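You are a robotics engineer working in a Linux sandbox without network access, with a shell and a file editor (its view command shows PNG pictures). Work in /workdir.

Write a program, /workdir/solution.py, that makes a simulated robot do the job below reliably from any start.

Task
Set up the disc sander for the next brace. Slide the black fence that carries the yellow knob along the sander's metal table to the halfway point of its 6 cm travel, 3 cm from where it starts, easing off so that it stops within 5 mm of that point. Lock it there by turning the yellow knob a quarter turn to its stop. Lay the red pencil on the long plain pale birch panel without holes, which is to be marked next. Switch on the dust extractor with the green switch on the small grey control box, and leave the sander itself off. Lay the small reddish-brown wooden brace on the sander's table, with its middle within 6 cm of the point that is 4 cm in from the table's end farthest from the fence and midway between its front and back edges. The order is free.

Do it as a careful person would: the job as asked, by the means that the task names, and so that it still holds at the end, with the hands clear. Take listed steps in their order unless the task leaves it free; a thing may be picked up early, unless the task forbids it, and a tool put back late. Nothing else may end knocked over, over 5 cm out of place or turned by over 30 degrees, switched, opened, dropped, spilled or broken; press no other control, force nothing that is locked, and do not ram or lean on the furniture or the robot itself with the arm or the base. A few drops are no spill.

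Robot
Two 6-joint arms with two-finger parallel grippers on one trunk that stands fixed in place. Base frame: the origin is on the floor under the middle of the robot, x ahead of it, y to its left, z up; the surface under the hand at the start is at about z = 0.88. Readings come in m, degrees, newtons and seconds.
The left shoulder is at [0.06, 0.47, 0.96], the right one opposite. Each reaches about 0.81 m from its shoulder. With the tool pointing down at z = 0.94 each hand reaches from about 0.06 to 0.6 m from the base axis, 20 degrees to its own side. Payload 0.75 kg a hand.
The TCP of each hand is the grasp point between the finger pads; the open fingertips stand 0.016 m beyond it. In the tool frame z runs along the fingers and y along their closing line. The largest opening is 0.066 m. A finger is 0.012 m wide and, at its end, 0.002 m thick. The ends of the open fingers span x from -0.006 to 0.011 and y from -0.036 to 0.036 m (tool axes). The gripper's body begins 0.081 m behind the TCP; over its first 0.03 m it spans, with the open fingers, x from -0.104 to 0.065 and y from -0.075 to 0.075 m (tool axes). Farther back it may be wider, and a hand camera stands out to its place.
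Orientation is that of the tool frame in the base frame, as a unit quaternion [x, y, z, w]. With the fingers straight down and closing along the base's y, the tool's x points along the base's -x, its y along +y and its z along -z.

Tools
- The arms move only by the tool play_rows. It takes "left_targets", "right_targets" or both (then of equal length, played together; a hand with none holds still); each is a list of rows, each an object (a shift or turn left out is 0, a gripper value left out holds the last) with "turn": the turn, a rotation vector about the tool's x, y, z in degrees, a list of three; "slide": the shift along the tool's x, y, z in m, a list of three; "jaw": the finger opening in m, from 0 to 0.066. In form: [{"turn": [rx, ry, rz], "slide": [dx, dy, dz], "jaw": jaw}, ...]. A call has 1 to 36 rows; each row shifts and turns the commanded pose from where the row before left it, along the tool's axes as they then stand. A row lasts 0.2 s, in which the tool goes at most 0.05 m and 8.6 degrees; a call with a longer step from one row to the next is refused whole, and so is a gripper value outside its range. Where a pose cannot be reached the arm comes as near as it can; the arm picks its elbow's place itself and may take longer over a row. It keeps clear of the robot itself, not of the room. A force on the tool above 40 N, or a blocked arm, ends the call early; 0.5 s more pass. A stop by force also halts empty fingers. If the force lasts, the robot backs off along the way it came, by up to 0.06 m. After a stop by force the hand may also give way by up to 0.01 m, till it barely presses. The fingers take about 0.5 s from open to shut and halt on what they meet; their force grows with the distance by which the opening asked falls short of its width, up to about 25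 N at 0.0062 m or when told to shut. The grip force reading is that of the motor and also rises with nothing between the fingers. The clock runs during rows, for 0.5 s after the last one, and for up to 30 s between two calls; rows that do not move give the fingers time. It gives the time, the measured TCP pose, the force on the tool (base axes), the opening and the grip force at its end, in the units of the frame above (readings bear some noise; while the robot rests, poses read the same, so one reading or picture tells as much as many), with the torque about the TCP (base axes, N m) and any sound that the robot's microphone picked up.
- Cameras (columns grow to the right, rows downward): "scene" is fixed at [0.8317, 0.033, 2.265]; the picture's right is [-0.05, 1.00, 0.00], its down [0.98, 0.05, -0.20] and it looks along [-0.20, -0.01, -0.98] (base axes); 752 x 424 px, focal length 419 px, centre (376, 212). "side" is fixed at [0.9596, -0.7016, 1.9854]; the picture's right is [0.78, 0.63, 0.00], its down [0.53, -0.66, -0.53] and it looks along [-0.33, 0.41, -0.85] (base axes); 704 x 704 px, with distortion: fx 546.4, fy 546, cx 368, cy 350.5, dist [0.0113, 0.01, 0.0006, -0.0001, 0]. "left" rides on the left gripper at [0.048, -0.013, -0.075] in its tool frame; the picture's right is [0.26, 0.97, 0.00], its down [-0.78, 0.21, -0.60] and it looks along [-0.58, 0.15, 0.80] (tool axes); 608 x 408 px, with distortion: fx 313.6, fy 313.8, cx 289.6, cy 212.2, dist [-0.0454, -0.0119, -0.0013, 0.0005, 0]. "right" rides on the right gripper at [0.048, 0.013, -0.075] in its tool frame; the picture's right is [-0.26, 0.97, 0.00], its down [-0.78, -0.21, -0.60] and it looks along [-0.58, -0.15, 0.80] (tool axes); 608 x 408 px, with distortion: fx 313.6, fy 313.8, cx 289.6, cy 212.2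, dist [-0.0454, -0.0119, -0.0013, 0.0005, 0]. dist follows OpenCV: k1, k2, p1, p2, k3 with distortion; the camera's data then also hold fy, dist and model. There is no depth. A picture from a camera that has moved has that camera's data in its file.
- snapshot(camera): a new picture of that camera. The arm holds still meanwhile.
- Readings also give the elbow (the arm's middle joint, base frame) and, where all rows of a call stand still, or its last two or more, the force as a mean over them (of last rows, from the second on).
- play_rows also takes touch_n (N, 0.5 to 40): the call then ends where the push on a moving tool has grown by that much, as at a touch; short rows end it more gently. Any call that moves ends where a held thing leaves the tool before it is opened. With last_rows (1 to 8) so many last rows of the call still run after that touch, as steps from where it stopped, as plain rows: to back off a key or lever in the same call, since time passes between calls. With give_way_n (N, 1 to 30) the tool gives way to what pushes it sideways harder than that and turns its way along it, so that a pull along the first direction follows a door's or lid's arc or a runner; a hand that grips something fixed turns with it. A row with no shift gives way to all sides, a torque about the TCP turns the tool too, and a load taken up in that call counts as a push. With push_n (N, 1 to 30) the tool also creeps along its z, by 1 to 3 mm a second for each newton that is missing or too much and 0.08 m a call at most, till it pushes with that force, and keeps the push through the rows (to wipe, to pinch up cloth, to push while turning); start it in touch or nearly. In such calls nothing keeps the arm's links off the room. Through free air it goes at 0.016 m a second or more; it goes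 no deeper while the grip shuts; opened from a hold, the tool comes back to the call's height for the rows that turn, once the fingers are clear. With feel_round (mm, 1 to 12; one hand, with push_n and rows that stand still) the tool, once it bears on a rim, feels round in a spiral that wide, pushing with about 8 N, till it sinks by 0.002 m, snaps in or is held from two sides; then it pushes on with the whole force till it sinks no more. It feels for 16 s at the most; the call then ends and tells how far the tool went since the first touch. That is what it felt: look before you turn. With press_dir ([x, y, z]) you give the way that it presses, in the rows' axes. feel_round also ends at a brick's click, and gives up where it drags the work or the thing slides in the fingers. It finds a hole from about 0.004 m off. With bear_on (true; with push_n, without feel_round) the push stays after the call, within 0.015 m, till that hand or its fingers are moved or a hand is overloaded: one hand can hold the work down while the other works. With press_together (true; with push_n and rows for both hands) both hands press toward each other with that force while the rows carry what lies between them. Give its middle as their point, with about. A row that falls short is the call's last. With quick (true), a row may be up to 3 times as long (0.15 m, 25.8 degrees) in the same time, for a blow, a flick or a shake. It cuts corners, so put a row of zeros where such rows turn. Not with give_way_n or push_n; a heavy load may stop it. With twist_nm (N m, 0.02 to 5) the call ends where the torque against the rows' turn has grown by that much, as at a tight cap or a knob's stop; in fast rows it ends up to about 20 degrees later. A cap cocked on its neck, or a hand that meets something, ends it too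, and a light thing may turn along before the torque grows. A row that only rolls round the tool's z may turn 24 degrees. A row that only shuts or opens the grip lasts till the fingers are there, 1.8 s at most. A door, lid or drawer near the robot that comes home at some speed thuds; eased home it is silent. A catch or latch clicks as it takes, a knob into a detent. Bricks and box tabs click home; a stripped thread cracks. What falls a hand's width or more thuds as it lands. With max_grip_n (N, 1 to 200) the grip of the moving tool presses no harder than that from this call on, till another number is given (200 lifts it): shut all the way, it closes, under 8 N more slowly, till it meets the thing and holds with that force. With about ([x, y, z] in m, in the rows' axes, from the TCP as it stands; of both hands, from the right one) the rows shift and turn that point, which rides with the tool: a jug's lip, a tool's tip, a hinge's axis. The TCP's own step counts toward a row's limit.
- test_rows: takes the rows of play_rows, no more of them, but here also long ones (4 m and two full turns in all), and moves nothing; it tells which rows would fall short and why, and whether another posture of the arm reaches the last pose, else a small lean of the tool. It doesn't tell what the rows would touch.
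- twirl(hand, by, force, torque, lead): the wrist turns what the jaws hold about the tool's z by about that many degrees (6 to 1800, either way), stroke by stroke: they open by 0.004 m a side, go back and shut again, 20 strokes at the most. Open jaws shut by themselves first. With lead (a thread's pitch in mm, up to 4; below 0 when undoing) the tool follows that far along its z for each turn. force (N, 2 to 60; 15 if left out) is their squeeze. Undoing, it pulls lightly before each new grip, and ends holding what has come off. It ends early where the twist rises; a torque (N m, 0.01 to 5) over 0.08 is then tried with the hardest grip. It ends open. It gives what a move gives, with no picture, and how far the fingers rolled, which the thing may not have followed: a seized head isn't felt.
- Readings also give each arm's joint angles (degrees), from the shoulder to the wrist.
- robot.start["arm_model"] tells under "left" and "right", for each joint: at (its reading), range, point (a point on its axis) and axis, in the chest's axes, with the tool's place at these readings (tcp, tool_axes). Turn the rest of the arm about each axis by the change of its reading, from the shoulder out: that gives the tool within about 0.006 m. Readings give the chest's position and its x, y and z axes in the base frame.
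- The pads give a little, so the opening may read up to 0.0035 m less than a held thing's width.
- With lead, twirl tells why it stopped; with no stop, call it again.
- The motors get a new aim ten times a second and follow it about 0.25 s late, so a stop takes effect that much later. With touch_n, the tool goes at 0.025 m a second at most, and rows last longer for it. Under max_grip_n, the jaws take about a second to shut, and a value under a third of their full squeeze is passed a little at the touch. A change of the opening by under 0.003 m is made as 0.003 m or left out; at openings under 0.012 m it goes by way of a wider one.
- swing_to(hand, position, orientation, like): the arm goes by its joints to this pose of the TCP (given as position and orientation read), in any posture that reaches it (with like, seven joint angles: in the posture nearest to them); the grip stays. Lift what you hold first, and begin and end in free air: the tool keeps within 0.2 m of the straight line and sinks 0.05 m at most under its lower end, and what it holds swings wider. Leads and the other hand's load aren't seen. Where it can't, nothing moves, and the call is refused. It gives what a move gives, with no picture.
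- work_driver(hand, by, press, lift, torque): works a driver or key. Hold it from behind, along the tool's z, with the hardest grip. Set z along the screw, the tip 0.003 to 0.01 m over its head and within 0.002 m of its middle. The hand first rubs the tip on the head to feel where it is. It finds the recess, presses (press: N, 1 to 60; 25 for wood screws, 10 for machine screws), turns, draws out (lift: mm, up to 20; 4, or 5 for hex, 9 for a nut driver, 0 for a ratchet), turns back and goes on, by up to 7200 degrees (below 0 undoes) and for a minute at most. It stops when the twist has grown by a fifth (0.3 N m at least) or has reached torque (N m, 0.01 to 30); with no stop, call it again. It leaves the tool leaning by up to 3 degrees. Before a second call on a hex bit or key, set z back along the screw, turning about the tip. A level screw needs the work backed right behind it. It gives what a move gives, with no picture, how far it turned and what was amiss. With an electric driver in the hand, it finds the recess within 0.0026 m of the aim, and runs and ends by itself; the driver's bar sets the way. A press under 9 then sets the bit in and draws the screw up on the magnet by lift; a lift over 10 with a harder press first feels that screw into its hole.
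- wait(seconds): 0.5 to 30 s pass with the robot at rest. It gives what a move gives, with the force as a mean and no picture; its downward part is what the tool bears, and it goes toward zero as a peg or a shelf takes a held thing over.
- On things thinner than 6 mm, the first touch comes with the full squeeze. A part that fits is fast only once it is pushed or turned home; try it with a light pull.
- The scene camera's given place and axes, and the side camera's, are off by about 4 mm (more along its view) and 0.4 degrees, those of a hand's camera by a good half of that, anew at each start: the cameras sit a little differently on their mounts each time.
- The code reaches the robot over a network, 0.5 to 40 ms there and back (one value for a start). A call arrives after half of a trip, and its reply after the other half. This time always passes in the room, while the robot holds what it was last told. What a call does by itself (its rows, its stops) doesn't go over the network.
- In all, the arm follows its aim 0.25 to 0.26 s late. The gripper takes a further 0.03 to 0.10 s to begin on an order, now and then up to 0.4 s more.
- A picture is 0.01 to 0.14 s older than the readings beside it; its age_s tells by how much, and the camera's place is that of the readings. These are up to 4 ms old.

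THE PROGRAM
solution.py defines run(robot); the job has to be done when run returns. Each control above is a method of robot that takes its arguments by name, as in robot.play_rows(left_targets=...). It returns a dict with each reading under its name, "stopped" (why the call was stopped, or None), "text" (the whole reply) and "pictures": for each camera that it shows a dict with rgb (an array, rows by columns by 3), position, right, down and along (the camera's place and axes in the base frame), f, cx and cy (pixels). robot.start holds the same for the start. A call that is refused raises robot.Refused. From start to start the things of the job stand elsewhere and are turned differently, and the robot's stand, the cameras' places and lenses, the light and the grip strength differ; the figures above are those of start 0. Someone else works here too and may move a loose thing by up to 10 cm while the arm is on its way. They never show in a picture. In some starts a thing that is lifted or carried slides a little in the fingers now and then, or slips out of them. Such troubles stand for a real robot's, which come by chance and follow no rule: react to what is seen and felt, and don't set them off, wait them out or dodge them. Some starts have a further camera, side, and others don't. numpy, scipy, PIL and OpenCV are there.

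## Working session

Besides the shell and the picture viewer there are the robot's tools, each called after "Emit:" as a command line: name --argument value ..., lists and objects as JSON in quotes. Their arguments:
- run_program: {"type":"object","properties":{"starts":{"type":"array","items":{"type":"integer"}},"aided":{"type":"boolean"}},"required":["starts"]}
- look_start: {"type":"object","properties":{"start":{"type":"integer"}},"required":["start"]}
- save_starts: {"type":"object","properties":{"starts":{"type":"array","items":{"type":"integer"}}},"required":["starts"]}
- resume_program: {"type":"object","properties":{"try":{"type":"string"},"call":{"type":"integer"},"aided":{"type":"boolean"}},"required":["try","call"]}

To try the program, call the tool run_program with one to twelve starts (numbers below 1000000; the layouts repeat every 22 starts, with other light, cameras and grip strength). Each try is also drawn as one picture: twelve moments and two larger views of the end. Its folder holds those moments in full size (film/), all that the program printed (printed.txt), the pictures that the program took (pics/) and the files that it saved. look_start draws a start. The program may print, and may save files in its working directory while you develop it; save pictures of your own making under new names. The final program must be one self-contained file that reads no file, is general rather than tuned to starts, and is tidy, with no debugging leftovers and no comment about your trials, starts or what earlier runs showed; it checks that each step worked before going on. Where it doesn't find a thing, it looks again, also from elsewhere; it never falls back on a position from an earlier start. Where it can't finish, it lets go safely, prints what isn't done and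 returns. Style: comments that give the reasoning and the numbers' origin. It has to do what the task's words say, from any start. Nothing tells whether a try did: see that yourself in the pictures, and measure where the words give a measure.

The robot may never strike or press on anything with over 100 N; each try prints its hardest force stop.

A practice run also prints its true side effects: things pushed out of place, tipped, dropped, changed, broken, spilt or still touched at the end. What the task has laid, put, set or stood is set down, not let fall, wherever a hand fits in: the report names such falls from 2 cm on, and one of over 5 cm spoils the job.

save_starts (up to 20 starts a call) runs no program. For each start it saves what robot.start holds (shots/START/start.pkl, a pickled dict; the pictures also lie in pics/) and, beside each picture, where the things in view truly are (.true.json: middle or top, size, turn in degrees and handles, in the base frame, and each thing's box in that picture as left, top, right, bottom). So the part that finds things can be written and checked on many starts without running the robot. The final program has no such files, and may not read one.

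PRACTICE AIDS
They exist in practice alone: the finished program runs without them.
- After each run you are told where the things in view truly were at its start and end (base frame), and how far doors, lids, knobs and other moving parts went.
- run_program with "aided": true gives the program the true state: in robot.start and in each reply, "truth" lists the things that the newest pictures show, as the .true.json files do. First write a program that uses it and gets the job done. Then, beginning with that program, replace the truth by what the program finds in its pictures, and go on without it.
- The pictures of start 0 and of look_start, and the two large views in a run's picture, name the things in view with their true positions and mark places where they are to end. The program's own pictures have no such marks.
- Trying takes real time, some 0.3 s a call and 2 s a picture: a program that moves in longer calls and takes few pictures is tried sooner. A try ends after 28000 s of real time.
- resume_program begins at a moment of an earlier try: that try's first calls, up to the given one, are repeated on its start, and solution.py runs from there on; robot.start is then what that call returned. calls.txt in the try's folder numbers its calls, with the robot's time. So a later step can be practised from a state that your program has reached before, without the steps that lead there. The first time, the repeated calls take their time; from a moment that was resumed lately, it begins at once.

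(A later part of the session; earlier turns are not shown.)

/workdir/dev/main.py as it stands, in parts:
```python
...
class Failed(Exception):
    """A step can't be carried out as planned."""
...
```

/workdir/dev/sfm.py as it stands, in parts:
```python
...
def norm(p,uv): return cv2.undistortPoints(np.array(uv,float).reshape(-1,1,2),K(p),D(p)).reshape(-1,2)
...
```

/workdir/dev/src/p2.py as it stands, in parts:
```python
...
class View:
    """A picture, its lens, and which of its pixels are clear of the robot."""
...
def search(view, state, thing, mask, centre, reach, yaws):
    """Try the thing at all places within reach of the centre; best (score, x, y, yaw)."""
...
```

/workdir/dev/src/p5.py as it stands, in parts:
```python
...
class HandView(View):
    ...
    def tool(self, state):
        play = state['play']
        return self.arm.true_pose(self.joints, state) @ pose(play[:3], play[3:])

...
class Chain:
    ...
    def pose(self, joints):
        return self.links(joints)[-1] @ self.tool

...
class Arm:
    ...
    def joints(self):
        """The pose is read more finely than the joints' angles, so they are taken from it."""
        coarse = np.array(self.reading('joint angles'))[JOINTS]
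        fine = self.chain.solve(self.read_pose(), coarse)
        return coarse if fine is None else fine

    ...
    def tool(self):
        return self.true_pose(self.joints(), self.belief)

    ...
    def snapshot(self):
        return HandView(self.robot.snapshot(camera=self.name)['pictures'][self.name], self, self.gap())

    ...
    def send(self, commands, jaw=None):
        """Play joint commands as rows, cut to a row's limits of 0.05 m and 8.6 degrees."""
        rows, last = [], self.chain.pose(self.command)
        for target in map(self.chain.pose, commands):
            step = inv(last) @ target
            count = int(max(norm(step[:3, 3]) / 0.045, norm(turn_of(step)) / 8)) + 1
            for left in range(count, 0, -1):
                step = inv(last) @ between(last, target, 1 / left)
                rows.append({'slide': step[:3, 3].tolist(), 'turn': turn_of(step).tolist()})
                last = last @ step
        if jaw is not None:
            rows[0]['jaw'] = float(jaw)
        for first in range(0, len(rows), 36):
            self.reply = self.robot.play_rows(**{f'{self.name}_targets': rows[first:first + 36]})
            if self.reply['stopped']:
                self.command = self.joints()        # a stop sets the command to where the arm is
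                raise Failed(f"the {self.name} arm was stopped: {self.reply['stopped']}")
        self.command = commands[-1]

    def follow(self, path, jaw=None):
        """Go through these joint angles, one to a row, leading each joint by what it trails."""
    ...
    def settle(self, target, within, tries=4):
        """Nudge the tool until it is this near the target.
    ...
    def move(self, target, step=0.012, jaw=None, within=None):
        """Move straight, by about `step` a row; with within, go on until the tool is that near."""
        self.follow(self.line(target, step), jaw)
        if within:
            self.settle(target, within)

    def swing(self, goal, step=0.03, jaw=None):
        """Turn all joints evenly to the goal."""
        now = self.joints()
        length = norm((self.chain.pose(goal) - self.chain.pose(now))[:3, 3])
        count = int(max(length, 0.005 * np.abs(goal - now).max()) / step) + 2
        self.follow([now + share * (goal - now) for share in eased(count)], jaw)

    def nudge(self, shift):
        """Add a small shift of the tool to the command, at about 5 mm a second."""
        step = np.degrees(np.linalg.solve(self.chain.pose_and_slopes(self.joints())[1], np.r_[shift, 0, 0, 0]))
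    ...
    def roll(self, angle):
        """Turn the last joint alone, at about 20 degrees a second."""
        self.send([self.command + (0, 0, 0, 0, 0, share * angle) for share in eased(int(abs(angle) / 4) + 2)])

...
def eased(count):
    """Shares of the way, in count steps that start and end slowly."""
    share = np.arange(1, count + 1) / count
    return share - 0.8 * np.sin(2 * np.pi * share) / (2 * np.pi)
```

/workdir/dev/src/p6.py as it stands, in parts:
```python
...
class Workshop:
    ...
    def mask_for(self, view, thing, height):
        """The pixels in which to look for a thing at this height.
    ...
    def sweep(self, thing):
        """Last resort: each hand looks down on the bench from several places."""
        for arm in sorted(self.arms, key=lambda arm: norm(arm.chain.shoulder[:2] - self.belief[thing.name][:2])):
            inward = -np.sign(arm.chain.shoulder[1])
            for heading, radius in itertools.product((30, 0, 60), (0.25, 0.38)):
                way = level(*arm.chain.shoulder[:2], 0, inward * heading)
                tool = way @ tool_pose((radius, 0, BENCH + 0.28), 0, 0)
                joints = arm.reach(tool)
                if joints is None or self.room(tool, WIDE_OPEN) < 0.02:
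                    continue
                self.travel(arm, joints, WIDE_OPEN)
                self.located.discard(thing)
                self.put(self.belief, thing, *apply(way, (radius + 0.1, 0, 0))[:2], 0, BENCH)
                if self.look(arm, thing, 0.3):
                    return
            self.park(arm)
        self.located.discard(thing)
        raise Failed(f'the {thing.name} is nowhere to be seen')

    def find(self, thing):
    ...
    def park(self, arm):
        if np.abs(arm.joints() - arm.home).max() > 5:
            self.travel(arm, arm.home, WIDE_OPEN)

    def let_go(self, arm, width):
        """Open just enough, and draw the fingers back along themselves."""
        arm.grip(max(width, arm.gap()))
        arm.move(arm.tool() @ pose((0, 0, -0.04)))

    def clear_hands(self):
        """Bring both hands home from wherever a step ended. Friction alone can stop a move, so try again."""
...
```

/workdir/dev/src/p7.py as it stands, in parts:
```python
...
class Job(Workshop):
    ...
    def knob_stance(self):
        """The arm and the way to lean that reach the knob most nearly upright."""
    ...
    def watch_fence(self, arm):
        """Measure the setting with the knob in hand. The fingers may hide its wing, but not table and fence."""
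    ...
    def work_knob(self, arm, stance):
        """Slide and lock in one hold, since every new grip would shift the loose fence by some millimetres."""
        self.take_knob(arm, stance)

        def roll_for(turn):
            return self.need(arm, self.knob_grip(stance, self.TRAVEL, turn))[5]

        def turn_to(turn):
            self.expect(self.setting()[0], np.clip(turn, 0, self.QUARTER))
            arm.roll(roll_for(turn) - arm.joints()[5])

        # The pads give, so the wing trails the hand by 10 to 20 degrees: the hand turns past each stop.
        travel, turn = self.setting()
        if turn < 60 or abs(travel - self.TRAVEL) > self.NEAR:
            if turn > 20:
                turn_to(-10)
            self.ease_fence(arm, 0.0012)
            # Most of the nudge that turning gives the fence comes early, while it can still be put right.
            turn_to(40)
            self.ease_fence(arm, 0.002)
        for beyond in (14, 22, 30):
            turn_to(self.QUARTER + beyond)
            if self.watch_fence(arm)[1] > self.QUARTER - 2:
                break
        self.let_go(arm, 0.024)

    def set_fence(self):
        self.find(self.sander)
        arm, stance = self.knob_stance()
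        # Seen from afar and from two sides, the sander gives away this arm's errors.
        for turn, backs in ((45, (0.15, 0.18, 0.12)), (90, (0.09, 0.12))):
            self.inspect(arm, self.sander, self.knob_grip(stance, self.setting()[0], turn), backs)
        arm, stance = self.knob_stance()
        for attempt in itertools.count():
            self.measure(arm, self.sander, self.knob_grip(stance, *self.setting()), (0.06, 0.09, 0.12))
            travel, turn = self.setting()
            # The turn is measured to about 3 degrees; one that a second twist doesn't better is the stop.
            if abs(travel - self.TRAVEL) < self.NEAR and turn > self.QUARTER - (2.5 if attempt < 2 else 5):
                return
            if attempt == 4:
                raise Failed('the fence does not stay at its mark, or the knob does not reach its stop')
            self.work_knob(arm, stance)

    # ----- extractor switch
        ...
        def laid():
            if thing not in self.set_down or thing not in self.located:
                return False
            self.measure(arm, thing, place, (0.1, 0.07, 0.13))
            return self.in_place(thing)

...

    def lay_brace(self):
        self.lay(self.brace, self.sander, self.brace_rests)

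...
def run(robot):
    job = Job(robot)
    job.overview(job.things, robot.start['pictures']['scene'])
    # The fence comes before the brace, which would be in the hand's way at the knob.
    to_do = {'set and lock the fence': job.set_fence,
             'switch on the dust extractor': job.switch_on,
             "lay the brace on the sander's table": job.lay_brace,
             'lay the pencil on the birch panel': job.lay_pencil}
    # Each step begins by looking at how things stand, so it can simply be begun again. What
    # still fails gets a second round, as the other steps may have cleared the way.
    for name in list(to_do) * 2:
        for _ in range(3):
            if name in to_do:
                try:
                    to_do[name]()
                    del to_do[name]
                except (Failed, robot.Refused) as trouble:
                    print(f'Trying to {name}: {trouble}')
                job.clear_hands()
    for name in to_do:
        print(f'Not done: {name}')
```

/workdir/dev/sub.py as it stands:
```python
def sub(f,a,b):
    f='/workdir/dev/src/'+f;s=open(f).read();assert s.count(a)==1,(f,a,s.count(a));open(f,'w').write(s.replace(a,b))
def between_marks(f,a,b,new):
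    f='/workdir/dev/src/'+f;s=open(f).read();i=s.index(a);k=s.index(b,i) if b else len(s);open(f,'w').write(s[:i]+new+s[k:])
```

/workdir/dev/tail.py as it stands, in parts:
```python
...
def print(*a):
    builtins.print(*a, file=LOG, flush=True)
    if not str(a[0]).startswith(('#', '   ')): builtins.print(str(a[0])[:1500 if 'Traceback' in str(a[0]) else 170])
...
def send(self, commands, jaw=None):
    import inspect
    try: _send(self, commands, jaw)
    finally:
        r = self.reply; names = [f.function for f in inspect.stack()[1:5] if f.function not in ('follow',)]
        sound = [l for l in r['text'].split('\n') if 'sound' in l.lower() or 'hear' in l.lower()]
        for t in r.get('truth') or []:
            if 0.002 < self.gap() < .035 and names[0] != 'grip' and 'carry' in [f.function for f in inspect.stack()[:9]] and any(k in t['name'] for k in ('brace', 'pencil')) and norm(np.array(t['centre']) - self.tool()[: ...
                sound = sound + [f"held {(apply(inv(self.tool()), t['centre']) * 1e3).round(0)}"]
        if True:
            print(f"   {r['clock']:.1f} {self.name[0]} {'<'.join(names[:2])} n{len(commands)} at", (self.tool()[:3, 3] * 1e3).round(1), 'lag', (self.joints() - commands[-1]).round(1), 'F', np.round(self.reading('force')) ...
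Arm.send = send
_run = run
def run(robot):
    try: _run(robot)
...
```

```bash
cd /workdir/runs/015_start3; cat printed.txt | cut -c1-900 | head -6; grep -n "roll<turn_to" -A1 ../013_start{2,7,14,16,20}/log.txt | cut -c1-170 | grep -v "^--" | head -40
```

```text
ROLL ['clock: 67.1', 'right_position: [0.4777, -0.0262, 1.1111]', 'right_orientation: [-0.555, 0.746, 0.063, 0.362]', 'right_force: [-14.9, -10.9, -4.7]', 'right_wrist_torque: [-0.37, -0.02, 1.28]', 'right_finger_gap: 0.0186', 'right_grip_force: 32.9', 'right_joint angles: [46.8, 24.1, 0.0, 56.9, -0.2, 55.9, -26.5]'] ['stopped', 'text', 'clock', "right joints allow a turn about the tool's z of", 'pictures']
OPEN ['clock: 68.4', 'right_position: [0.478, -0.0256, 1.1111]', 'right_orientation: [-0.556, 0.745, 0.064, 0.364]', 'right_force: [10.2, 11.1, 8.2]', 'right_mean force: [3.78, 3.89, 2.97]', 'right_wrist_torque: [-0.26, 0.24, 0.03]', 'right_finger_gap: 0.0244', 'right_grip_force: 0.0', 'right_joint angles: [46.8, 24.1, 0.0, 57.0, -0.2, 55.6, -26.6]', "right hand out of reach, approached as far as the arm can: row 1 (row 1: the arm can't take that pose from this posture; short by 0.0 m and 5.0 degrees)"] ['stopped', 'text', 'clock', 'right hand out of reach, approached as far as the arm can', "right joints allow a turn about the tool's z of", 'pictures']
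OPEN2 ['clock: 69.4', 'right_position: [0.4781, -0.0258, 1.111]', 'right_orientation: [-0.556, 0.745, 0.062, 0.364]', 'right_force: [0.8, 1.6, -1.1]', 'right_mean force: [4.99, 4.5, 3.05]', 'right_wrist_torque: [0.28, -0.14, 0.02]', 'right_finger_gap: 0.0342', 'right_grip_force: 0.0', 'right_joint angles: [46.8, 24.1, 0.0, 57.0, -0.3, 55.7, -26.6]'] ['stopped', 'text', 'clock', "right joints allow a turn about the tool's z of", 'pictures']
BACK ['clock: 70.7', 'right_position: [0.4775, -0.0271, 1.106]', 'right_orientation: [-0.553, 0.743, 0.073, 0.37]', 'right_force: [-9.6, -10.5, -9.0]', 'right_wrist_torque: [0.27, -0.11, 0.01]', 'right_finger_gap: 0.0342', 'right_grip_force: 0.1', 'right_joint angles: [46.4, 22.8, 0.0, 60.3, 1.2, 52.5, -27.3]', 'stops so far: 1, the hardest at 40 N', 'stopped in row 4 (right hand): the force on the tool passed its limit at 40 N (the readings are from after the stop); the commanded pose is now the measured one'] ['stopped', 'text', 'clock', "right joints allow a turn about the tool's z of", 'stops so far', 'stopped in row 4 (right hand)', 'pictures']
BACK ['clock: 72.2', 'right_position: [0.4572, -0.0474, 1.1309]', 'right_orientation: [-0.555, 0.745, 0.071, 0.363]', 'right_force: [15.4, 18.2, 8.7]', 'right_wrist_torque: [0.26, -0.16, 0.0]', 'right_finger_gap: 0.0342', 'right_grip_force: 0.1', 'right_joint angles: [46.4, 17.4, 0.0, 63.5, 1.1, 55.8, -27.2]', 'stops so far: 1, the hardest at 40 N'] ['stopped', 'text', 'clock', "right joints allow a turn about the tool's z of", 'stops so far', 'pictures']
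SWING ['clock: 73.0', 'right_position: [0.4578, -0.048, 1.1264]', 'right_orientation: [-0.556, 0.746, 0.068, 0.359]', 'right_force: [-3.4, -3.6, 1.0]', 'right_wrist_torque: [0.06, -0.03, 0.05]', 'right_finger_gap: 0.0342', 'right_grip_force: 0.0', 'right_joint angles: [46.5, 17.6, 0.0, 63.8, 0.8, 55.8, -27.2]', 'stops so far: 1, the hardest at 40 N'] ['stopped', 'text', 'clock', 'stops so far', 'pictures']
../013_start2/log.txt:21:   39.0 r roll<turn_to n10 at [ 485.9  -42.7 1109.3] lag [ 0.   2.   0.2 -0.9  0.2 -1.1] F [9. 6. 0.] gap 0.0147 
../013_start2/log.txt-22-#w 27.6 38 sup [0.81 0.83 0.85] true [0.0281, 38.1] gap 0.0147
../013_start2/log.txt:27:   46.1 r roll<turn_to n15 at [ 481.6  -45.5 1109.6] lag [ 0.3  1.7  0.3 -0.6  0.9 -0.6] F [7. 6. 3.] gap 0.0133 
../013_start2/log.txt-28-#w 28.5 90 sup [0.82 0.8  0.62] true [0.0294, 90.0] gap 0.0133
../013_start7/log.txt:21:   37.5 r roll<turn_to n10 at [ 478.5  -35.9 1108. ] lag [ 0.   2.2 -0.2 -1.1  0.6 -0.8] F [13. 11.  6.] gap 0.0145 
../013_start7/log.txt-22-#w 29.6 38 sup [0.85 0.78 0.79] true [0.0301, 38.1] gap 0.0145
../013_start7/log.txt:23:   41.7 r roll<turn_to n16 at [ 474.6  -41.4 1104. ] lag [-0.1  1.7  0.6 -1.1  2.1 -1.4] F [4. 2. 8.] gap 0.012 
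../013_start7/log.txt-24-#w 28.1 90 sup [0.85 0.82 0.06] true [0.0295, 90.0] gap 0.012
../013_start14/log.txt:20:   38.2 l roll<turn_to n12 at [ 478.7   23.5 1105.7] lag [ 0.2 -0.  -0.  -0.4 -0.1  0.2] F [ 12. -13.  18.] gap 0.0102 
../013_start14/log.txt-21-#w 33.3 41 sup [0.78 0.76 0.11] true [0.033, 34.7] gap 0.0102
../013_start14/log.txt:28:   48.5 l roll<turn_to n19 at [ 478.7   28.8 1105.7] lag [ 0.2  0.5 -1.  -0.2  0.4  2. ] F [ 4. -4.  8.] gap 0.0166 
../013_start14/log.txt-29-#w 31.1 89 sup [0.85 0.86 0.66] true [0.0305, 90.0] gap 0.0166
../013_start16/log.txt:21:   38.0 r roll<turn_to n10 at [ 487.1  -39.3 1107.4] lag [ 0.1  2.2 -0.1 -0.9  0.6 -0.8] F [ 4.  2. -4.] gap 0.0145 
../013_start16/log.txt-22-#w 28.9 37 sup [0.82 0.87 0.86] true [0.0295, 37.9] gap 0.0145
../013_start16/log.txt:23:   42.1 r roll<turn_to n16 at [ 482.7  -44.  1103.3] lag [ 0.   1.8  0.5 -0.9  2.2 -1.1] F [4. 3. 8.] gap 0.0122 
../013_start16/log.txt-24-#w 28.2 92 sup [0.86 0.85 0.16] true [0.0285, 90.0] gap 0.0122
../013_start20/log.txt:21:   38.8 l roll<turn_to n12 at [ 484.1   73.7 1107.3] lag [ 0.2  0.4 -0.9 -0.4  0.6  0.6] F [-17.  14.  -5.] gap 0.0104 
../013_start20/log.txt-22-#w 32.0 38 sup [0.82 0.82 0.36] true [0.0321, 31.7] gap 0.0104
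../013_start20/log.txt:23:   43.5 l roll<turn_to n19 at [ 482.5   74.  1105.9] lag [ 0.2  0.4 -0.8 -0.   1.   2.1] F [-13.  10.   0.] gap 0.0164 
../013_start20/log.txt-24-#w 32.3 89 sup [0.83 0.89 0.6 ] true [0.032, 90.0] gap 0.0164
```

```bash
cd /workdir/dev; cat > e1.py <<'EOF'
from sub import *
sub('p5.py', '''        for first in range(0, len(rows), 36):
            self.reply = self.robot.play_rows(**{f'{self.name}_targets': rows[first:first + 36]})
            if self.reply['stopped']:
                self.command = self.joints()        # a stop sets the command to where the arm is
                raise Failed(f"the {self.name} arm was stopped: {self.reply['stopped']}")
        self.command = commands[-1]
''', '''        for row in range(0, len(rows), 36):
            self.reply = self.robot.play_rows(**{f'{self.name}_targets': rows[row:row + 36]})
            # After a stop, or a row that it falls short of, the robot goes on from where the arm is.
            if self.reply['stopped'] or 'out of reach' in self.reply['text']:
                self.command = self.joints()
                if self.reply['stopped'] or len(rows) > 1:
                    raise Failed(f"the {self.name} arm was stopped: {self.reply['stopped'] or 'out of reach'}")
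                return
        self.command = commands[-1]

    def anchor(self, joints):
        """Rows only add to the robot's commanded pose, which can't be read. This sets it outright."""
        T = self.chain.pose(joints)
        self.reply = self.robot.swing_to(hand=self.name, position=T[:3, 3].tolist(), like=np.insert(joints, 2, 0).tolist(),
                                         orientation=Rotation.from_matrix(T[:3, :3]).as_quat().tolist())
        self.command = self.joints() if self.reply['stopped'] else joints
''')
sub('p5.py', '''        if within:
            self.settle(target, within)
''', '''        if within:
            self.settle(target, within)
            if norm((target - self.tool())[:3, 3]) > within + 0.006:
                raise Failed(f'the {self.name} hand does not get to its place')
''')
sub('p5.py', '''        self.follow([now + share * (goal - now) for share in eased(count)], jaw)
''', '''        self.follow([now + share * (goal - now) for share in eased(count)], jaw)
        if np.abs(self.joints() - goal).max() > 3:      # twice what friction leaves in free air
            self.anchor(goal)
''')
sub('p6.py', '''                    self.park(arm)
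                    break
''', '''                    self.park(arm)
                    arm.anchor(arm.home)
                    break
''')
sub('p7.py', '''        """Slide and lock in one hold, since every new grip would shift the loose fence by some millimetres."""
''', '''        """Slide and lock in one hold, since every new grip would shift the loose fence by some millimetres.

        Returns whether the knob's stop was felt.
        """
''')
sub('p7.py', '''        for beyond in (14, 22, 30):
            turn_to(self.QUARTER + beyond)
            if self.watch_fence(arm)[1] > self.QUARTER - 2:
                break
        self.let_go(arm, 0.024)
''', '''        for beyond in (14, 20, 26):
            turn_to(self.QUARTER + beyond)
            # A knob that still turns holds the wrist back by up to 1.4 degrees; 1.9 are about 0.5 N m.
            felt = abs(arm.command[5] - arm.joints()[5]) > 1.9
            if self.watch_fence(arm)[1] > self.QUARTER - 4 and felt:
                break
        arm.roll(roll_for(self.QUARTER + 6) - arm.command[5])       # unwind, or the fingers would jam on the wing
        self.let_go(arm, 0.024)
        return felt
''')
sub('p7.py', '''        arm, stance = self.knob_stance()
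        for attempt in itertools.count():
''', '''        (arm, stance), felt = self.knob_stance(), False
        for attempt in itertools.count():
''')
sub('p7.py', '''            # The turn is measured to about 3 degrees; one that a second twist doesn't better is the stop.
            if abs(travel - self.TRAVEL) < self.NEAR and turn > self.QUARTER - (2.5 if attempt < 2 else 5):
''', '''            # The turn is seen only to about 4 degrees, so the stop must also have been felt, or tried twice.
            if abs(travel - self.TRAVEL) < self.NEAR and turn > self.QUARTER - 5 and (felt or attempt > 1):
''')
sub('p7.py', '''            self.work_knob(arm, stance)
''', '''            felt = self.work_knob(arm, stance)
''')
sub('p7.py', '''    def lay_brace(self):
''', '''    def still_there(self, thing):
        """Whether the scene camera shows the thing within 3 cm of where it was laid."""
        view = View(self.robot.snapshot(camera='scene')['pictures']['scene'])
        x, y, z = self.belief[thing.name][:3]
        mask = self.mask_for(view, thing, z)
        return search(view, self.belief, thing, mask, np.array([x, y]), 0.03, thing.yaws)[0] > thing.sure

    def lay_brace(self):
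''')
between_marks('p7.py', "    # The fence comes before the brace", None, '''    # The brace comes last: on the sander's table it would be in the way at the knob, and could be swept off.
    steps = {'set and lock the fence': (job.set_fence, None),
             'switch on the dust extractor': (job.switch_on, None),
             'lay the pencil on the birch panel': (job.lay_pencil, job.pencil),
             "lay the brace on the sander's table": (job.lay_brace, job.brace)}
    done = set()
    # Each step begins by looking at how things stand, so it can simply be begun again. Later rounds
    # take up what still failed, as the way may be clearer now, and what has been moved since.
    for name in list(steps) * 3:
        step, thing = steps[name]
        if name in done and thing and not job.still_there(thing):
            done.remove(name)
        for _ in range(2):
            if name not in done:
                try:
                    step()
                    done.add(name)
                except (Failed, robot.Refused) as trouble:
                    print(f'Trying to {name}: {trouble}')
                job.clear_hands()
    for name in steps:
        if name not in done:
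            print(f'Not done: {name}')
''')
EOF
python e1.py
python - <<'EOF'
s=open('tail.py').read()
s=s.replace("_run = run\n","""_anchor = Arm.anchor
def anchor(self, joints):
    off = self.joints() - joints
    if np.abs(off).max() > 2.5: print('ANCHOR', self.name, off)
    _anchor(self, joints)
Arm.anchor = anchor
_still = Job.still_there
def still_there(self, thing):
    ok = _still(self, thing)
    print(('# still' if ok else 'NOT STILL'), thing.name)
    return ok
Job.still_there = still_there
_run = run
""")
s=s.replace("r['stopped'] or '', *sound)","r['stopped'] or '', *sound, *[l for l in r['text'].split('\\n') if 'out of reach' in l])")
open('tail.py','w').write(s)
EOF
./build.sh tail.py; python -c "import ast;ast.parse(open('/workdir/solution.py').read())"; cat src/p2.py | sed -n 1,125p
```

```text
# ------------------------------------------------------------------------------ pictures

# Weights on the logarithms of red, green and blue. Only differences between neighbouring
# spots are used, so brightness and colour cast drop out.
YELLOW = np.array([0.5, 0.5, -1.0])
RED = np.array([1.0, -1.0, 0.0])
GREEN = np.array([-0.7, 1.0, -0.3])
TEAL = np.array([-1.0, 0.5, 0.5])
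DARK = np.full(3, -1 / 3)
BROWN = 2 * RED + 0.5 * DARK
ANY_COLOUR = np.zeros(3)


def sample(image, pixels):
    """The image's values at these pixels; zero outside it."""
    flat = np.clip(pixels, -9, 9999).astype(np.float32).reshape(-1, 2)
    rows = np.resize(flat, (len(flat) // 1024 + 1, 1024, 2))    # remap wants a small 2-D grid
    values = cv2.remap(image, rows, None, cv2.INTER_LINEAR).reshape(-1, *image.shape[2:])
    return values[:len(flat)].reshape(pixels.shape[:-1] + image.shape[2:])


class View:
    """A picture, its lens, and which of its pixels are clear of the robot."""

    def __init__(self, picture):
        self.rgb = cv2.GaussianBlur(np.asarray(picture['rgb'], np.float32), (0, 0), 0.6)
        self.log = np.log(self.rgb + 10)        # the offset keeps grain in black from counting
        self.clear = np.ones(self.rgb.shape[:2], np.float32)
        self.focal = np.array([picture['f'], picture.get('fy', picture['f'])])
        self.centre = np.array([picture['cx'], picture['cy']])
        self.dist = np.array(picture.get('dist', np.zeros(5)), float)
        axes = np.array([picture['right'], picture['down'], picture['along']]).T
        self.given_pose = pose(picture['position'], turn_of(axes))

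    def camera(self, state):
        return self.given_pose

    def pixels(self, points):
        """Pixels of points in the camera's frame, by OpenCV's lens model."""
        k1, k2, p1, p2, k3 = self.dist
        z = np.maximum(points[..., 2], 0.002)
        x, y = points[..., 0] / z, points[..., 1] / z
        r = np.minimum(x * x + y * y, 2.0)      # past the picture's corners the model folds back
        gain = 1 + r * (k1 + r * (k2 + r * k3))
        u = x * gain + 2 * p1 * x * y + p2 * (r + 2 * x * x)
        v = y * gain + 2 * p2 * x * y + p1 * (r + 2 * y * y)
        return np.stack([u, v], -1) * self.focal + self.centre

    def without(self, *solids):
        """The mask of clear pixels, less what these sets of corners (camera frame) cover."""
        mask = self.clear.copy()
        for corners in solids:
            if corners[:, 2].min() > 0:
                hull = cv2.convexHull(self.pixels(corners).round().astype(np.int32))
                cv2.fillConvexPoly(mask, hull, 0)
        return mask

    def edge_strength(self, mask, pixels, normals, colours, reach):
        """Relative contrast at half-pixel steps along each normal, reach pixels either way."""
        steps = np.arange(-reach - 1, reach + 1.01, 0.5)
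        grid = pixels[:, None] + steps[:, None] * normals[:, None]
        along = normals[:, None, ::-1] * (1, -1)
        rgb = np.mean([sample(self.rgb, grid + s * along) for s in range(-2, 3)], 0)
        step = (rgb[:, :-4] - rgb[:, 4:]) / (gaussian_filter1d(rgb, 6, axis=1)[:, 2:-2] + 20)
        coloured = np.maximum(np.einsum('ntc,nc->nt', step, colours), 0)
        strength = np.where(colours.any(1)[:, None], coloured, np.sqrt((step ** 2).mean(2)))
        clear = sample(mask, grid) > 0.99
        return steps[2:-2], strength * (clear[:, :-4] & clear[:, 4:])


def edge_peaks(steps, strength):
    """Sub-pixel places of the contrast peaks, and from 0 to 1 how surely each is an edge."""
    peak = (strength == maximum_filter1d(strength, 7, axis=1)) & (strength > 0.04)  # over grain
    left, right = np.roll(strength, 1, 1), np.roll(strength, -1, 1)
    peak &= (left > 0) & (right > 0)
    peak[:, [0, -1]] = False
    shift = 0.25 * (left - right) / np.minimum(left + right - 2 * strength, -1e-6)
    return steps + np.clip(shift, -0.25, 0.25), peak * strength / (strength + 0.12)


def search(view, state, thing, mask, centre, reach, yaws):
    """Try the thing at all places within reach of the centre; best (score, x, y, yaw)."""
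    to_camera = inv(view.camera(state))
    probes = thing.probes(state)
    ends = np.cumsum([len(group) for group in probes])
    points = np.vstack(probes)

    def colours_at(places, yaw, spots):
        spots = apply(level(0, 0, thing.height(state), yaw), spots)
        pixels = view.pixels(apply(to_camera, np.pad(places, ((0, 0), (0, 1)))[:, None] + spots))
        return np.where(sample(mask, pixels)[..., None] > 0.99, sample(view.log, pixels), np.nan)

    def best_of(places, angles):
        scores = np.array([thing.score(*np.split(colours_at(places, yaw, points), ends[:-1], 1))
                           for yaw in angles])
        scores = np.nan_to_num(scores, nan=-9)
        k, i = np.unravel_index(scores.argmax(), scores.shape)
        return np.r_[scores[k, i], places[i], angles[k]]

    # Only the places where the thing's key point has most of its colour are worth trying.
    places = centre + lattice(*[np.arange(-r, r, thing.grain) for r in np.broadcast_to(reach, 2)])
    ring = thing.surround * unit([(1, 0, 0), (1, 1, 0), (0, 1, 0), (-1, 1, 0)])
    tint = colours_at(places, 0, np.vstack([(0, 0, 0), ring, -ring])) @ thing.tint
    hint = np.nan_to_num(tint[:, :1] - np.fmax(tint[:, 1:5], tint[:, 5:]), nan=-9).max(1)
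    best = best_of(places[np.argsort(-hint)[:4000]], yaws)
    for step in (thing.grain, thing.grain / 3):
        best = best_of(best[1:3] + lattice(*[spread(2 * step, 7)] * 2), best[3] + spread(800 * step, 7))
    return best


def average(values):
    """Mean over a group of probes (axis 1) that are in view; NaN where none is."""
    seen = np.isfinite(values)
    return np.where(seen.any(1), np.where(seen, values, 0).sum(1) / np.maximum(seen.sum(1), 1), np.nan)


def vote(contrast, enough):
    """From -1 to 1, how well a row of probes shows a contrast; hidden ones count for nothing."""
    return np.nan_to_num(np.clip(contrast / enough, -1, 1)).mean(1)
```

Emit:
run_program --starts '[3,1,4,5,6,8,10,12]' --aided true

```text
start 3: the program ran to its end; ended at 239 s after 145 calls; force stops 0; side effects: none; picture: runs/016_start3/film.png
truly, at the start (base frame, m): sander fence middle [0.496, -0.002, 1.072], slid to 0.0 (shut 0.0, open 0.06); fence lock middle [0.483, -0.001, 1.098], turned to 0.0 degrees (shut 0.0, open 90.0); pencil middle [0.331, -0.169, 0.884], turned 18.0 degrees; birch back panel middle [0.816, -0.395, 0.884], turned -1.0 degrees; hardwood brace middle [0.44, -0.426, 0.895], turned -6.0 degrees; sander table top [0.493, -0.115, 1.062], turned -90.0 degrees; tape measure middle [0.3, -0.55, 0.913], turned -90.0 degrees
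truly, at the end (base frame, m): sander fence middle [0.496, -0.032, 1.072], slid to 0.0301 (shut 0.0, open 0.06); fence lock middle [0.483, -0.031, 1.098], turned to 90.0 degrees (shut 0.0, open 90.0); pencil middle [0.572, -0.382, 0.893], turned -77.0 degrees; birch back panel middle [0.817, -0.394, 0.884], turned -2.0 degrees; extractor switch middle [0.593, 0.22, 0.957], turned to 21.7 degrees (shut -22.0, open 22.0); hardwood brace middle [0.476, -0.123, 1.077], turned 45.0 degrees; sander table top [0.493, -0.115, 1.062], turned -90.0 degrees; tape measure middle [0.3, -0.55, 0.913], turned -90.0 degrees
truly, parts that move: sander fence slides from 0 (shut) to 60 (open) mm: 0 at the start, 0 to 31 on the way, 30.1 at the end; fence lock turns from 0 (shut) to 90 (open) degrees: 0 at the start, 0 to 90 on the way, 90 at the end; sander switch turns from -22 (shut) to 22 (open) degrees: -22 at the start, -22 to -22 on the way, -22 at the end; extractor switch turns from -22 (shut) to 22 (open) degrees: -22 at the start, -22 to 21.7 on the way, 21.7 at the end; sanding disc turns from 0 (shut) to 360 (open) degrees: -0 at the start, -0 to -0 on the way, -0 at the end; blast gate slides from 0 (shut) to 70 (open) mm: 0 at the start, 0 to 0 on the way, 0 at the end
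NOT STILL
NOT STILL

start 1: the program ran to its end; ended at 198 s after 113 calls; force stops 0; side effects: none; picture: runs/016_start1/film.png
truly, at the start (base frame, m): sander fence middle [0.496, 0.048, 1.072], slid to 0.0 (shut 0.0, open 0.06); fence lock middle [0.483, 0.049, 1.098], turned to 0.0 degrees (shut 0.0, open 90.0); pencil middle [0.365, -0.255, 0.884], turned -24.0 degrees; birch back panel middle [0.816, -0.345, 0.884], turned -1.0 degrees; extractor switch middle [0.607, 0.27, 0.957], turned to -22.0 degrees (shut -22.0, open 22.0); hardwood brace middle [0.432, -0.367, 0.895], turned -88.0 degrees; sander table top [0.493, -0.065, 1.062], turned -90.0 degrees; tape measure middle [0.3, -0.5, 0.913], turned -90.0 degrees
truly, at the end (base frame, m): sander fence middle [0.496, 0.016, 1.072], slid to 0.0319 (shut 0.0, open 0.06); fence lock middle [0.483, 0.017, 1.098], turned to 90.0 degrees (shut 0.0, open 90.0); pencil middle [0.578, -0.336, 0.893], turned -77.0 degrees; birch back panel middle [0.816, -0.345, 0.884], turned -1.0 degrees; extractor switch middle [0.593, 0.27, 0.957], turned to 22.0 degrees (shut -22.0, open 22.0); hardwood brace middle [0.489, -0.075, 1.077], turned 60.0 degrees; sander table top [0.493, -0.065, 1.062], turned -90.0 degrees; tape measure middle [0.3, -0.5, 0.913], turned -90.0 degrees
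truly, parts that move: sander fence slides from 0 (shut) to 60 (open) mm: 0 at the start, 0 to 31.9 on the way, 31.9 at the end; fence lock turns from 0 (shut) to 90 (open) degrees: 0 at the start, 0 to 90 on the way, 90 at the end; extractor switch turns from -22 (shut) to 22 (open) degrees: -22 at the start, -22 to 22 on the way, 22 at the end; sander switch turns from -22 (shut) to 22 (open) degrees: -22 at the start, -22 to -22 on the way, -22 at the end; sanding disc turns from 0 (shut) to 360 (open) degrees: -0 at the start, -0 to -0 on the way, -0 at the end

start 4: the program ran to its end; ended at 219 s after 123 calls; force stops 0; side effects: none; picture: runs/016_start4/film.png
truly, at the start (base frame, m): sander fence middle [0.496, 0.048, 1.072], slid to 0.0 (shut 0.0, open 0.06); fence lock middle [0.483, 0.049, 1.098], turned to 0.0 degrees (shut 0.0, open 90.0); pencil middle [0.261, -0.146, 0.884], turned -68.0 degrees; birch back panel middle [0.816, -0.345, 0.884], turned -1.0 degrees; extractor switch middle [0.607, 0.27, 0.957], turned to -22.0 degrees (shut -22.0, open 22.0); hardwood brace middle [0.436, -0.28, 0.895], turned -107.0 degrees; sander table top [0.493, -0.065, 1.062], turned -90.0 degrees; tape measure middle [0.3, -0.5, 0.913], turned -90.0 degrees
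truly, at the end (base frame, m): sander fence middle [0.496, 0.018, 1.072], slid to 0.0307 (shut 0.0, open 0.06); fence lock middle [0.483, 0.019, 1.098], turned to 90.0 degrees (shut 0.0, open 90.0); pencil middle [0.577, -0.336, 0.893], turned -106.0 degrees; birch back panel middle [0.816, -0.345, 0.884], turned -2.0 degrees; extractor switch middle [0.593, 0.27, 0.957], turned to 21.4 degrees (shut -22.0, open 22.0); hardwood brace middle [0.49, -0.081, 1.077], turned -119.0 degrees; sander table top [0.493, -0.065, 1.062], turned -90.0 degrees; tape measure middle [0.3, -0.5, 0.913], turned -90.0 degrees
truly, parts that move: sander fence slides from 0 (shut) to 60 (open) mm: 0 at the start, 0 to 30.7 on the way, 30.7 at the end; fence lock turns from 0 (shut) to 90 (open) degrees: 0 at the start, 0 to 90 on the way, 90 at the end; extractor switch turns from -22 (shut) to 22 (open) degrees: -22 at the start, -22 to 21.4 on the way, 21.4 at the end; sander switch turns from -22 (shut) to 22 (open) degrees: -22 at the start, -22 to -22 on the way, -22 at the end; sanding disc turns from 0 (shut) to 360 (open) degrees: -0 at the start, -0 to -0 on the way, -0 at the end
Carrying the brace: the right arm was stopped: stopped in row 8 (right hand): the held thing left the tool; the commanded pose is now the measured one
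Trying to lay the brace on the sander's table: the brace slipped out of the fingers

start 5: the program ran to its end; ended at 304 s after 179 calls; force stops 0; side effects: none; picture: runs/016_start5/film.png
truly, at the start (base frame, m): sander fence middle [0.496, -0.002, 1.072], slid to 0.0 (shut 0.0, open 0.06); fence lock middle [0.483, -0.001, 1.098], turned to 0.0 degrees (shut 0.0, open 90.0); pencil middle [0.286, -0.307, 0.884], turned 82.0 degrees; birch back panel middle [0.816, -0.395, 0.884], turned -1.0 degrees; extractor switch middle [0.607, 0.22, 0.957], turned to -22.0 degrees (shut -22.0, open 22.0); hardwood brace middle [0.45, -0.385, 0.895], turned 72.0 degrees; sander table top [0.493, -0.115, 1.062], turned -90.0 degrees; tape measure middle [0.3, -0.55, 0.913], turned -90.0 degrees
truly, at the end (base frame, m): sander fence middle [0.496, -0.031, 1.072], slid to 0.0295 (shut 0.0, open 0.06); fence lock middle [0.483, -0.03, 1.098], turned to 90.0 degrees (shut 0.0, open 90.0); pencil middle [0.574, -0.393, 0.893], turned 73.0 degrees; birch back panel middle [0.816, -0.395, 0.884], turned -2.0 degrees; extractor switch middle [0.593, 0.22, 0.957], turned to 22.0 degrees (shut -22.0, open 22.0); hardwood brace middle [0.475, -0.124, 1.077], turned 45.0 degrees; sander table top [0.492, -0.115, 1.062], turned -90.0 degrees; tape measure middle [0.3, -0.55, 0.913], turned -90.0 degrees
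truly, parts that move: sander fence slides from 0 (shut) to 60 (open) mm: 0 at the start, 0 to 29.7 on the way, 29.5 at the end; fence lock turns from 0 (shut) to 90 (open) degrees: 0 at the start, 0 to 90 on the way, 90 at the end; extractor switch turns from -22 (shut) to 22 (open) degrees: -22 at the start, -22 to 22 on the way, 22 at the end; sander switch turns from -22 (shut) to 22 (open) degrees: -22 at the start, -22 to -22 on the way, -22 at the end; sanding disc turns from 0 (shut) to 360 (open) degrees: -0 at the start, -0 to -0 on the way, -0 at the end
Trying to set and lock the fence: the right arm was stopped: stopped in row 3 (right hand): the held thing left the tool; the commanded pose is now the measured one
Trying to set and lock the fence: the right arm was stopped: stopped in row 3 (right hand): the held thing left the tool; the commanded pose is now the measured one
Trying to lay the brace on the sander's table: the brace does not show where it should be

start 6: the program ran to its end; ended at 229 s after 141 calls; force stops 0; side effects: none; picture: runs/016_start6/film.png
truly, at the start (base frame, m): sander fence middle [0.496, -0.002, 1.072], slid to 0.0 (shut 0.0, open 0.06); fence lock middle [0.483, -0.001, 1.098], turned to 0.0 degrees (shut 0.0, open 90.0); pencil middle [0.313, -0.199, 0.884], turned -153.0 degrees; birch back panel middle [0.816, -0.395, 0.884], turned -1.0 degrees; extractor switch middle [0.607, 0.22, 0.957], turned to -22.0 degrees (shut -22.0, open 22.0); hardwood brace middle [0.435, -0.41, 0.895], turned -69.0 degrees; sander table top [0.493, -0.115, 1.062], turned -90.0 degrees; tape measure middle [0.3, -0.55, 0.913], turned -90.0 degrees
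truly, at the end (base frame, m): sander fence middle [0.496, -0.031, 1.072], slid to 0.029 (shut 0.0, open 0.06); fence lock middle [0.483, -0.03, 1.098], turned to 90.0 degrees (shut 0.0, open 90.0); pencil middle [0.575, -0.395, 0.893], turned 104.0 degrees; birch back panel middle [0.816, -0.395, 0.884], turned -2.0 degrees; extractor switch middle [0.593, 0.22, 0.957], turned to 22.0 degrees (shut -22.0, open 22.0); hardwood brace middle [0.476, -0.124, 1.077], turned 45.0 degrees; sander table top [0.492, -0.115, 1.062], turned -90.0 degrees; tape measure middle [0.3, -0.55, 0.913], turned -90.0 degrees
truly, parts that move: sander fence slides from 0 (shut) to 60 (open) mm: 0 at the start, 0 to 29.5 on the way, 29 at the end; fence lock turns from 0 (shut) to 90 (open) degrees: 0 at the start, 0 to 90 on the way, 90 at the end; extractor switch turns from -22 (shut) to 22 (open) degrees: -22 at the start, -22 to 22 on the way, 22 at the end; sander switch turns from -22 (shut) to 22 (open) degrees: -22 at the start, -22 to -22 on the way, -22 at the end; sanding disc turns from 0 (shut) to 360 (open) degrees: -0 at the start, -0 to -0 on the way, -0 at the end

start 8: the program ran to its end; ended at 198 s after 113 calls; force stops 0; side effects: none; picture: runs/016_start8/film.png
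truly, at the start (base frame, m): sander fence middle [0.496, 0.048, 1.072], slid to 0.0 (shut 0.0, open 0.06); fence lock middle [0.483, 0.049, 1.098], turned to 0.0 degrees (shut 0.0, open 90.0); pencil middle [0.31, -0.356, 0.884], turned 50.0 degrees; birch back panel middle [0.816, -0.345, 0.884], turned -1.0 degrees; extractor switch middle [0.607, 0.27, 0.957], turned to -22.0 degrees (shut -22.0, open 22.0); hardwood brace middle [0.476, -0.355, 0.895], turned 96.0 degrees; sander table top [0.493, -0.065, 1.062], turned -90.0 degrees; tape measure middle [0.3, -0.5, 0.913], turned -90.0 degrees
truly, at the end (base frame, m): sander fence middle [0.496, 0.018, 1.072], slid to 0.0308 (shut 0.0, open 0.06); fence lock middle [0.483, 0.019, 1.098], turned to 90.0 degrees (shut 0.0, open 90.0); pencil middle [0.574, -0.345, 0.893], turned 73.0 degrees; birch back panel middle [0.816, -0.345, 0.884], turned -2.0 degrees; extractor switch middle [0.593, 0.27, 0.957], turned to 21.2 degrees (shut -22.0, open 22.0); hardwood brace middle [0.487, -0.075, 1.077], turned -120.0 degrees; sander table top [0.493, -0.065, 1.062], turned -90.0 degrees; tape measure middle [0.3, -0.5, 0.913], turned -90.0 degrees
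truly, parts that move: sander fence slides from 0 (shut) to 60 (open) mm: 0 at the start, 0 to 32.3 on the way, 30.8 at the end; fence lock turns from 0 (shut) to 90 (open) degrees: 0 at the start, 0 to 90 on the way, 90 at the end; extractor switch turns from -22 (shut) to 22 (open) degrees: -22 at the start, -22 to 21.2 on the way, 21.2 at the end; sander switch turns from -22 (shut) to 22 (open) degrees: -22 at the start, -22 to -22 on the way, -22 at the end; sanding disc turns from 0 (shut) to 360 (open) degrees: -0 at the start, -0 to -0 on the way, -0 at the end

start 10: the program ran to its end; ended at 229 s after 135 calls; force stops 0; side effects: none; picture: runs/016_start10/film.png
truly, at the start (base frame, m): sander fence middle [0.496, -0.002, 1.072], slid to 0.0 (shut 0.0, open 0.06); fence lock middle [0.483, -0.001, 1.098], turned to 0.0 degrees (shut 0.0, open 90.0); pencil middle [0.296, -0.254, 0.884], turned -27.0 degrees; birch back panel middle [0.816, -0.395, 0.884], turned -1.0 degrees; extractor switch middle [0.607, 0.22, 0.957], turned to -22.0 degrees (shut -22.0, open 22.0); hardwood brace middle [0.441, -0.387, 0.895], turned -136.0 degrees; sander table top [0.493, -0.115, 1.062], turned -90.0 degrees; tape measure middle [0.3, -0.55, 0.913], turned -90.0 degrees
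truly, at the end (base frame, m): sander fence middle [0.496, -0.031, 1.072], slid to 0.0294 (shut 0.0, open 0.06); fence lock middle [0.483, -0.03, 1.098], turned to 90.0 degrees (shut 0.0, open 90.0); pencil middle [0.576, -0.384, 0.893], turned -76.0 degrees; birch back panel middle [0.816, -0.395, 0.884], turned -1.0 degrees; extractor switch middle [0.593, 0.22, 0.957], turned to 21.5 degrees (shut -22.0, open 22.0); hardwood brace middle [0.478, -0.124, 1.077], turned -135.0 degrees; sander table top [0.492, -0.115, 1.062], turned -90.0 degrees; tape measure middle [0.3, -0.55, 0.913], turned -90.0 degrees
truly, parts that move: sander fence slides from 0 (shut) to 60 (open) mm: 0 at the start, 0 to 30.3 on the way, 29.4 at the end; fence lock turns from 0 (shut) to 90 (open) degrees: 0 at the start, 0 to 90 on the way, 90 at the end; extractor switch turns from -22 (shut) to 22 (open) degrees: -22 at the start, -22 to 21.5 on the way, 21.5 at the end; sanding disc turns from 0 (shut) to 360 (open) degrees: -0 at the start, -0 to -0 on the way, -0 at the end; sander switch turns from -22 (shut) to 22 (open) degrees: -22 at the start, -22 to -22 on the way, -22 at the end

start 12: the program ran to its end; ended at 270 s after 167 calls; force stops 2, the hardest at 40 N; side effects: none; picture: runs/016_start12/film.png
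truly, at the start (base frame, m): sander fence middle [0.496, 0.048, 1.072], slid to 0.0 (shut 0.0, open 0.06); fence lock middle [0.483, 0.049, 1.098], turned to 0.0 degrees (shut 0.0, open 90.0); pencil middle [0.306, -0.289, 0.884], turned 19.0 degrees; birch back panel middle [0.816, -0.345, 0.884], turned -1.0 degrees; extractor switch middle [0.607, 0.27, 0.957], turned to -22.0 degrees (shut -22.0, open 22.0); hardwood brace middle [0.456, -0.364, 0.895], turned -120.0 degrees; sander table top [0.493, -0.065, 1.062], turned -90.0 degrees; tape measure middle [0.3, -0.5, 0.913], turned -90.0 degrees
truly, at the end (base frame, m): sander fence middle [0.496, 0.018, 1.072], slid to 0.0304 (shut 0.0, open 0.06); fence lock middle [0.483, 0.019, 1.098], turned to 90.0 degrees (shut 0.0, open 90.0); pencil middle [0.576, -0.331, 0.893], turned -77.0 degrees; birch back panel middle [0.816, -0.345, 0.884], turned -1.0 degrees; extractor switch middle [0.593, 0.27, 0.957], turned to 22.0 degrees (shut -22.0, open 22.0); hardwood brace middle [0.488, -0.08, 1.077], turned -119.0 degrees; sander table top [0.493, -0.065, 1.062], turned -90.0 degrees; tape measure middle [0.3, -0.5, 0.913], turned -90.0 degrees
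truly, parts that move: sander fence slides from 0 (shut) to 60 (open) mm: 0 at the start, 0 to 32.8 on the way, 30.4 at the end; fence lock turns from 0 (shut) to 90 (open) degrees: 0 at the start, 0 to 90 on the way, 90 at the end; extractor switch turns from -22 (shut) to 22 (open) degrees: -22 at the start, -22 to 22 on the way, 22 at the end; sander switch turns from -22 (shut) to 22 (open) degrees: -22 at the start, -22 to -22 on the way, -22 at the end; sanding disc turns from 0 (shut) to 360 (open) degrees: -0 at the start, -0 to -0 on the way, -0 at the end; blast gate slides from 0 (shut) to 70 (open) mm: 0 at the start, 0 to 0 on the way, 0 at the end
Trying to set and lock the fence: the left arm was stopped: stopped in row 2 (left hand): the force on the tool passed its limit at 40 N (the readings are from after the 
Trying to set and lock the fence: the left arm was stopped: stopped in row 2 (left hand): the force on the tool passed its limit at 40 N (the readings are from after the
```

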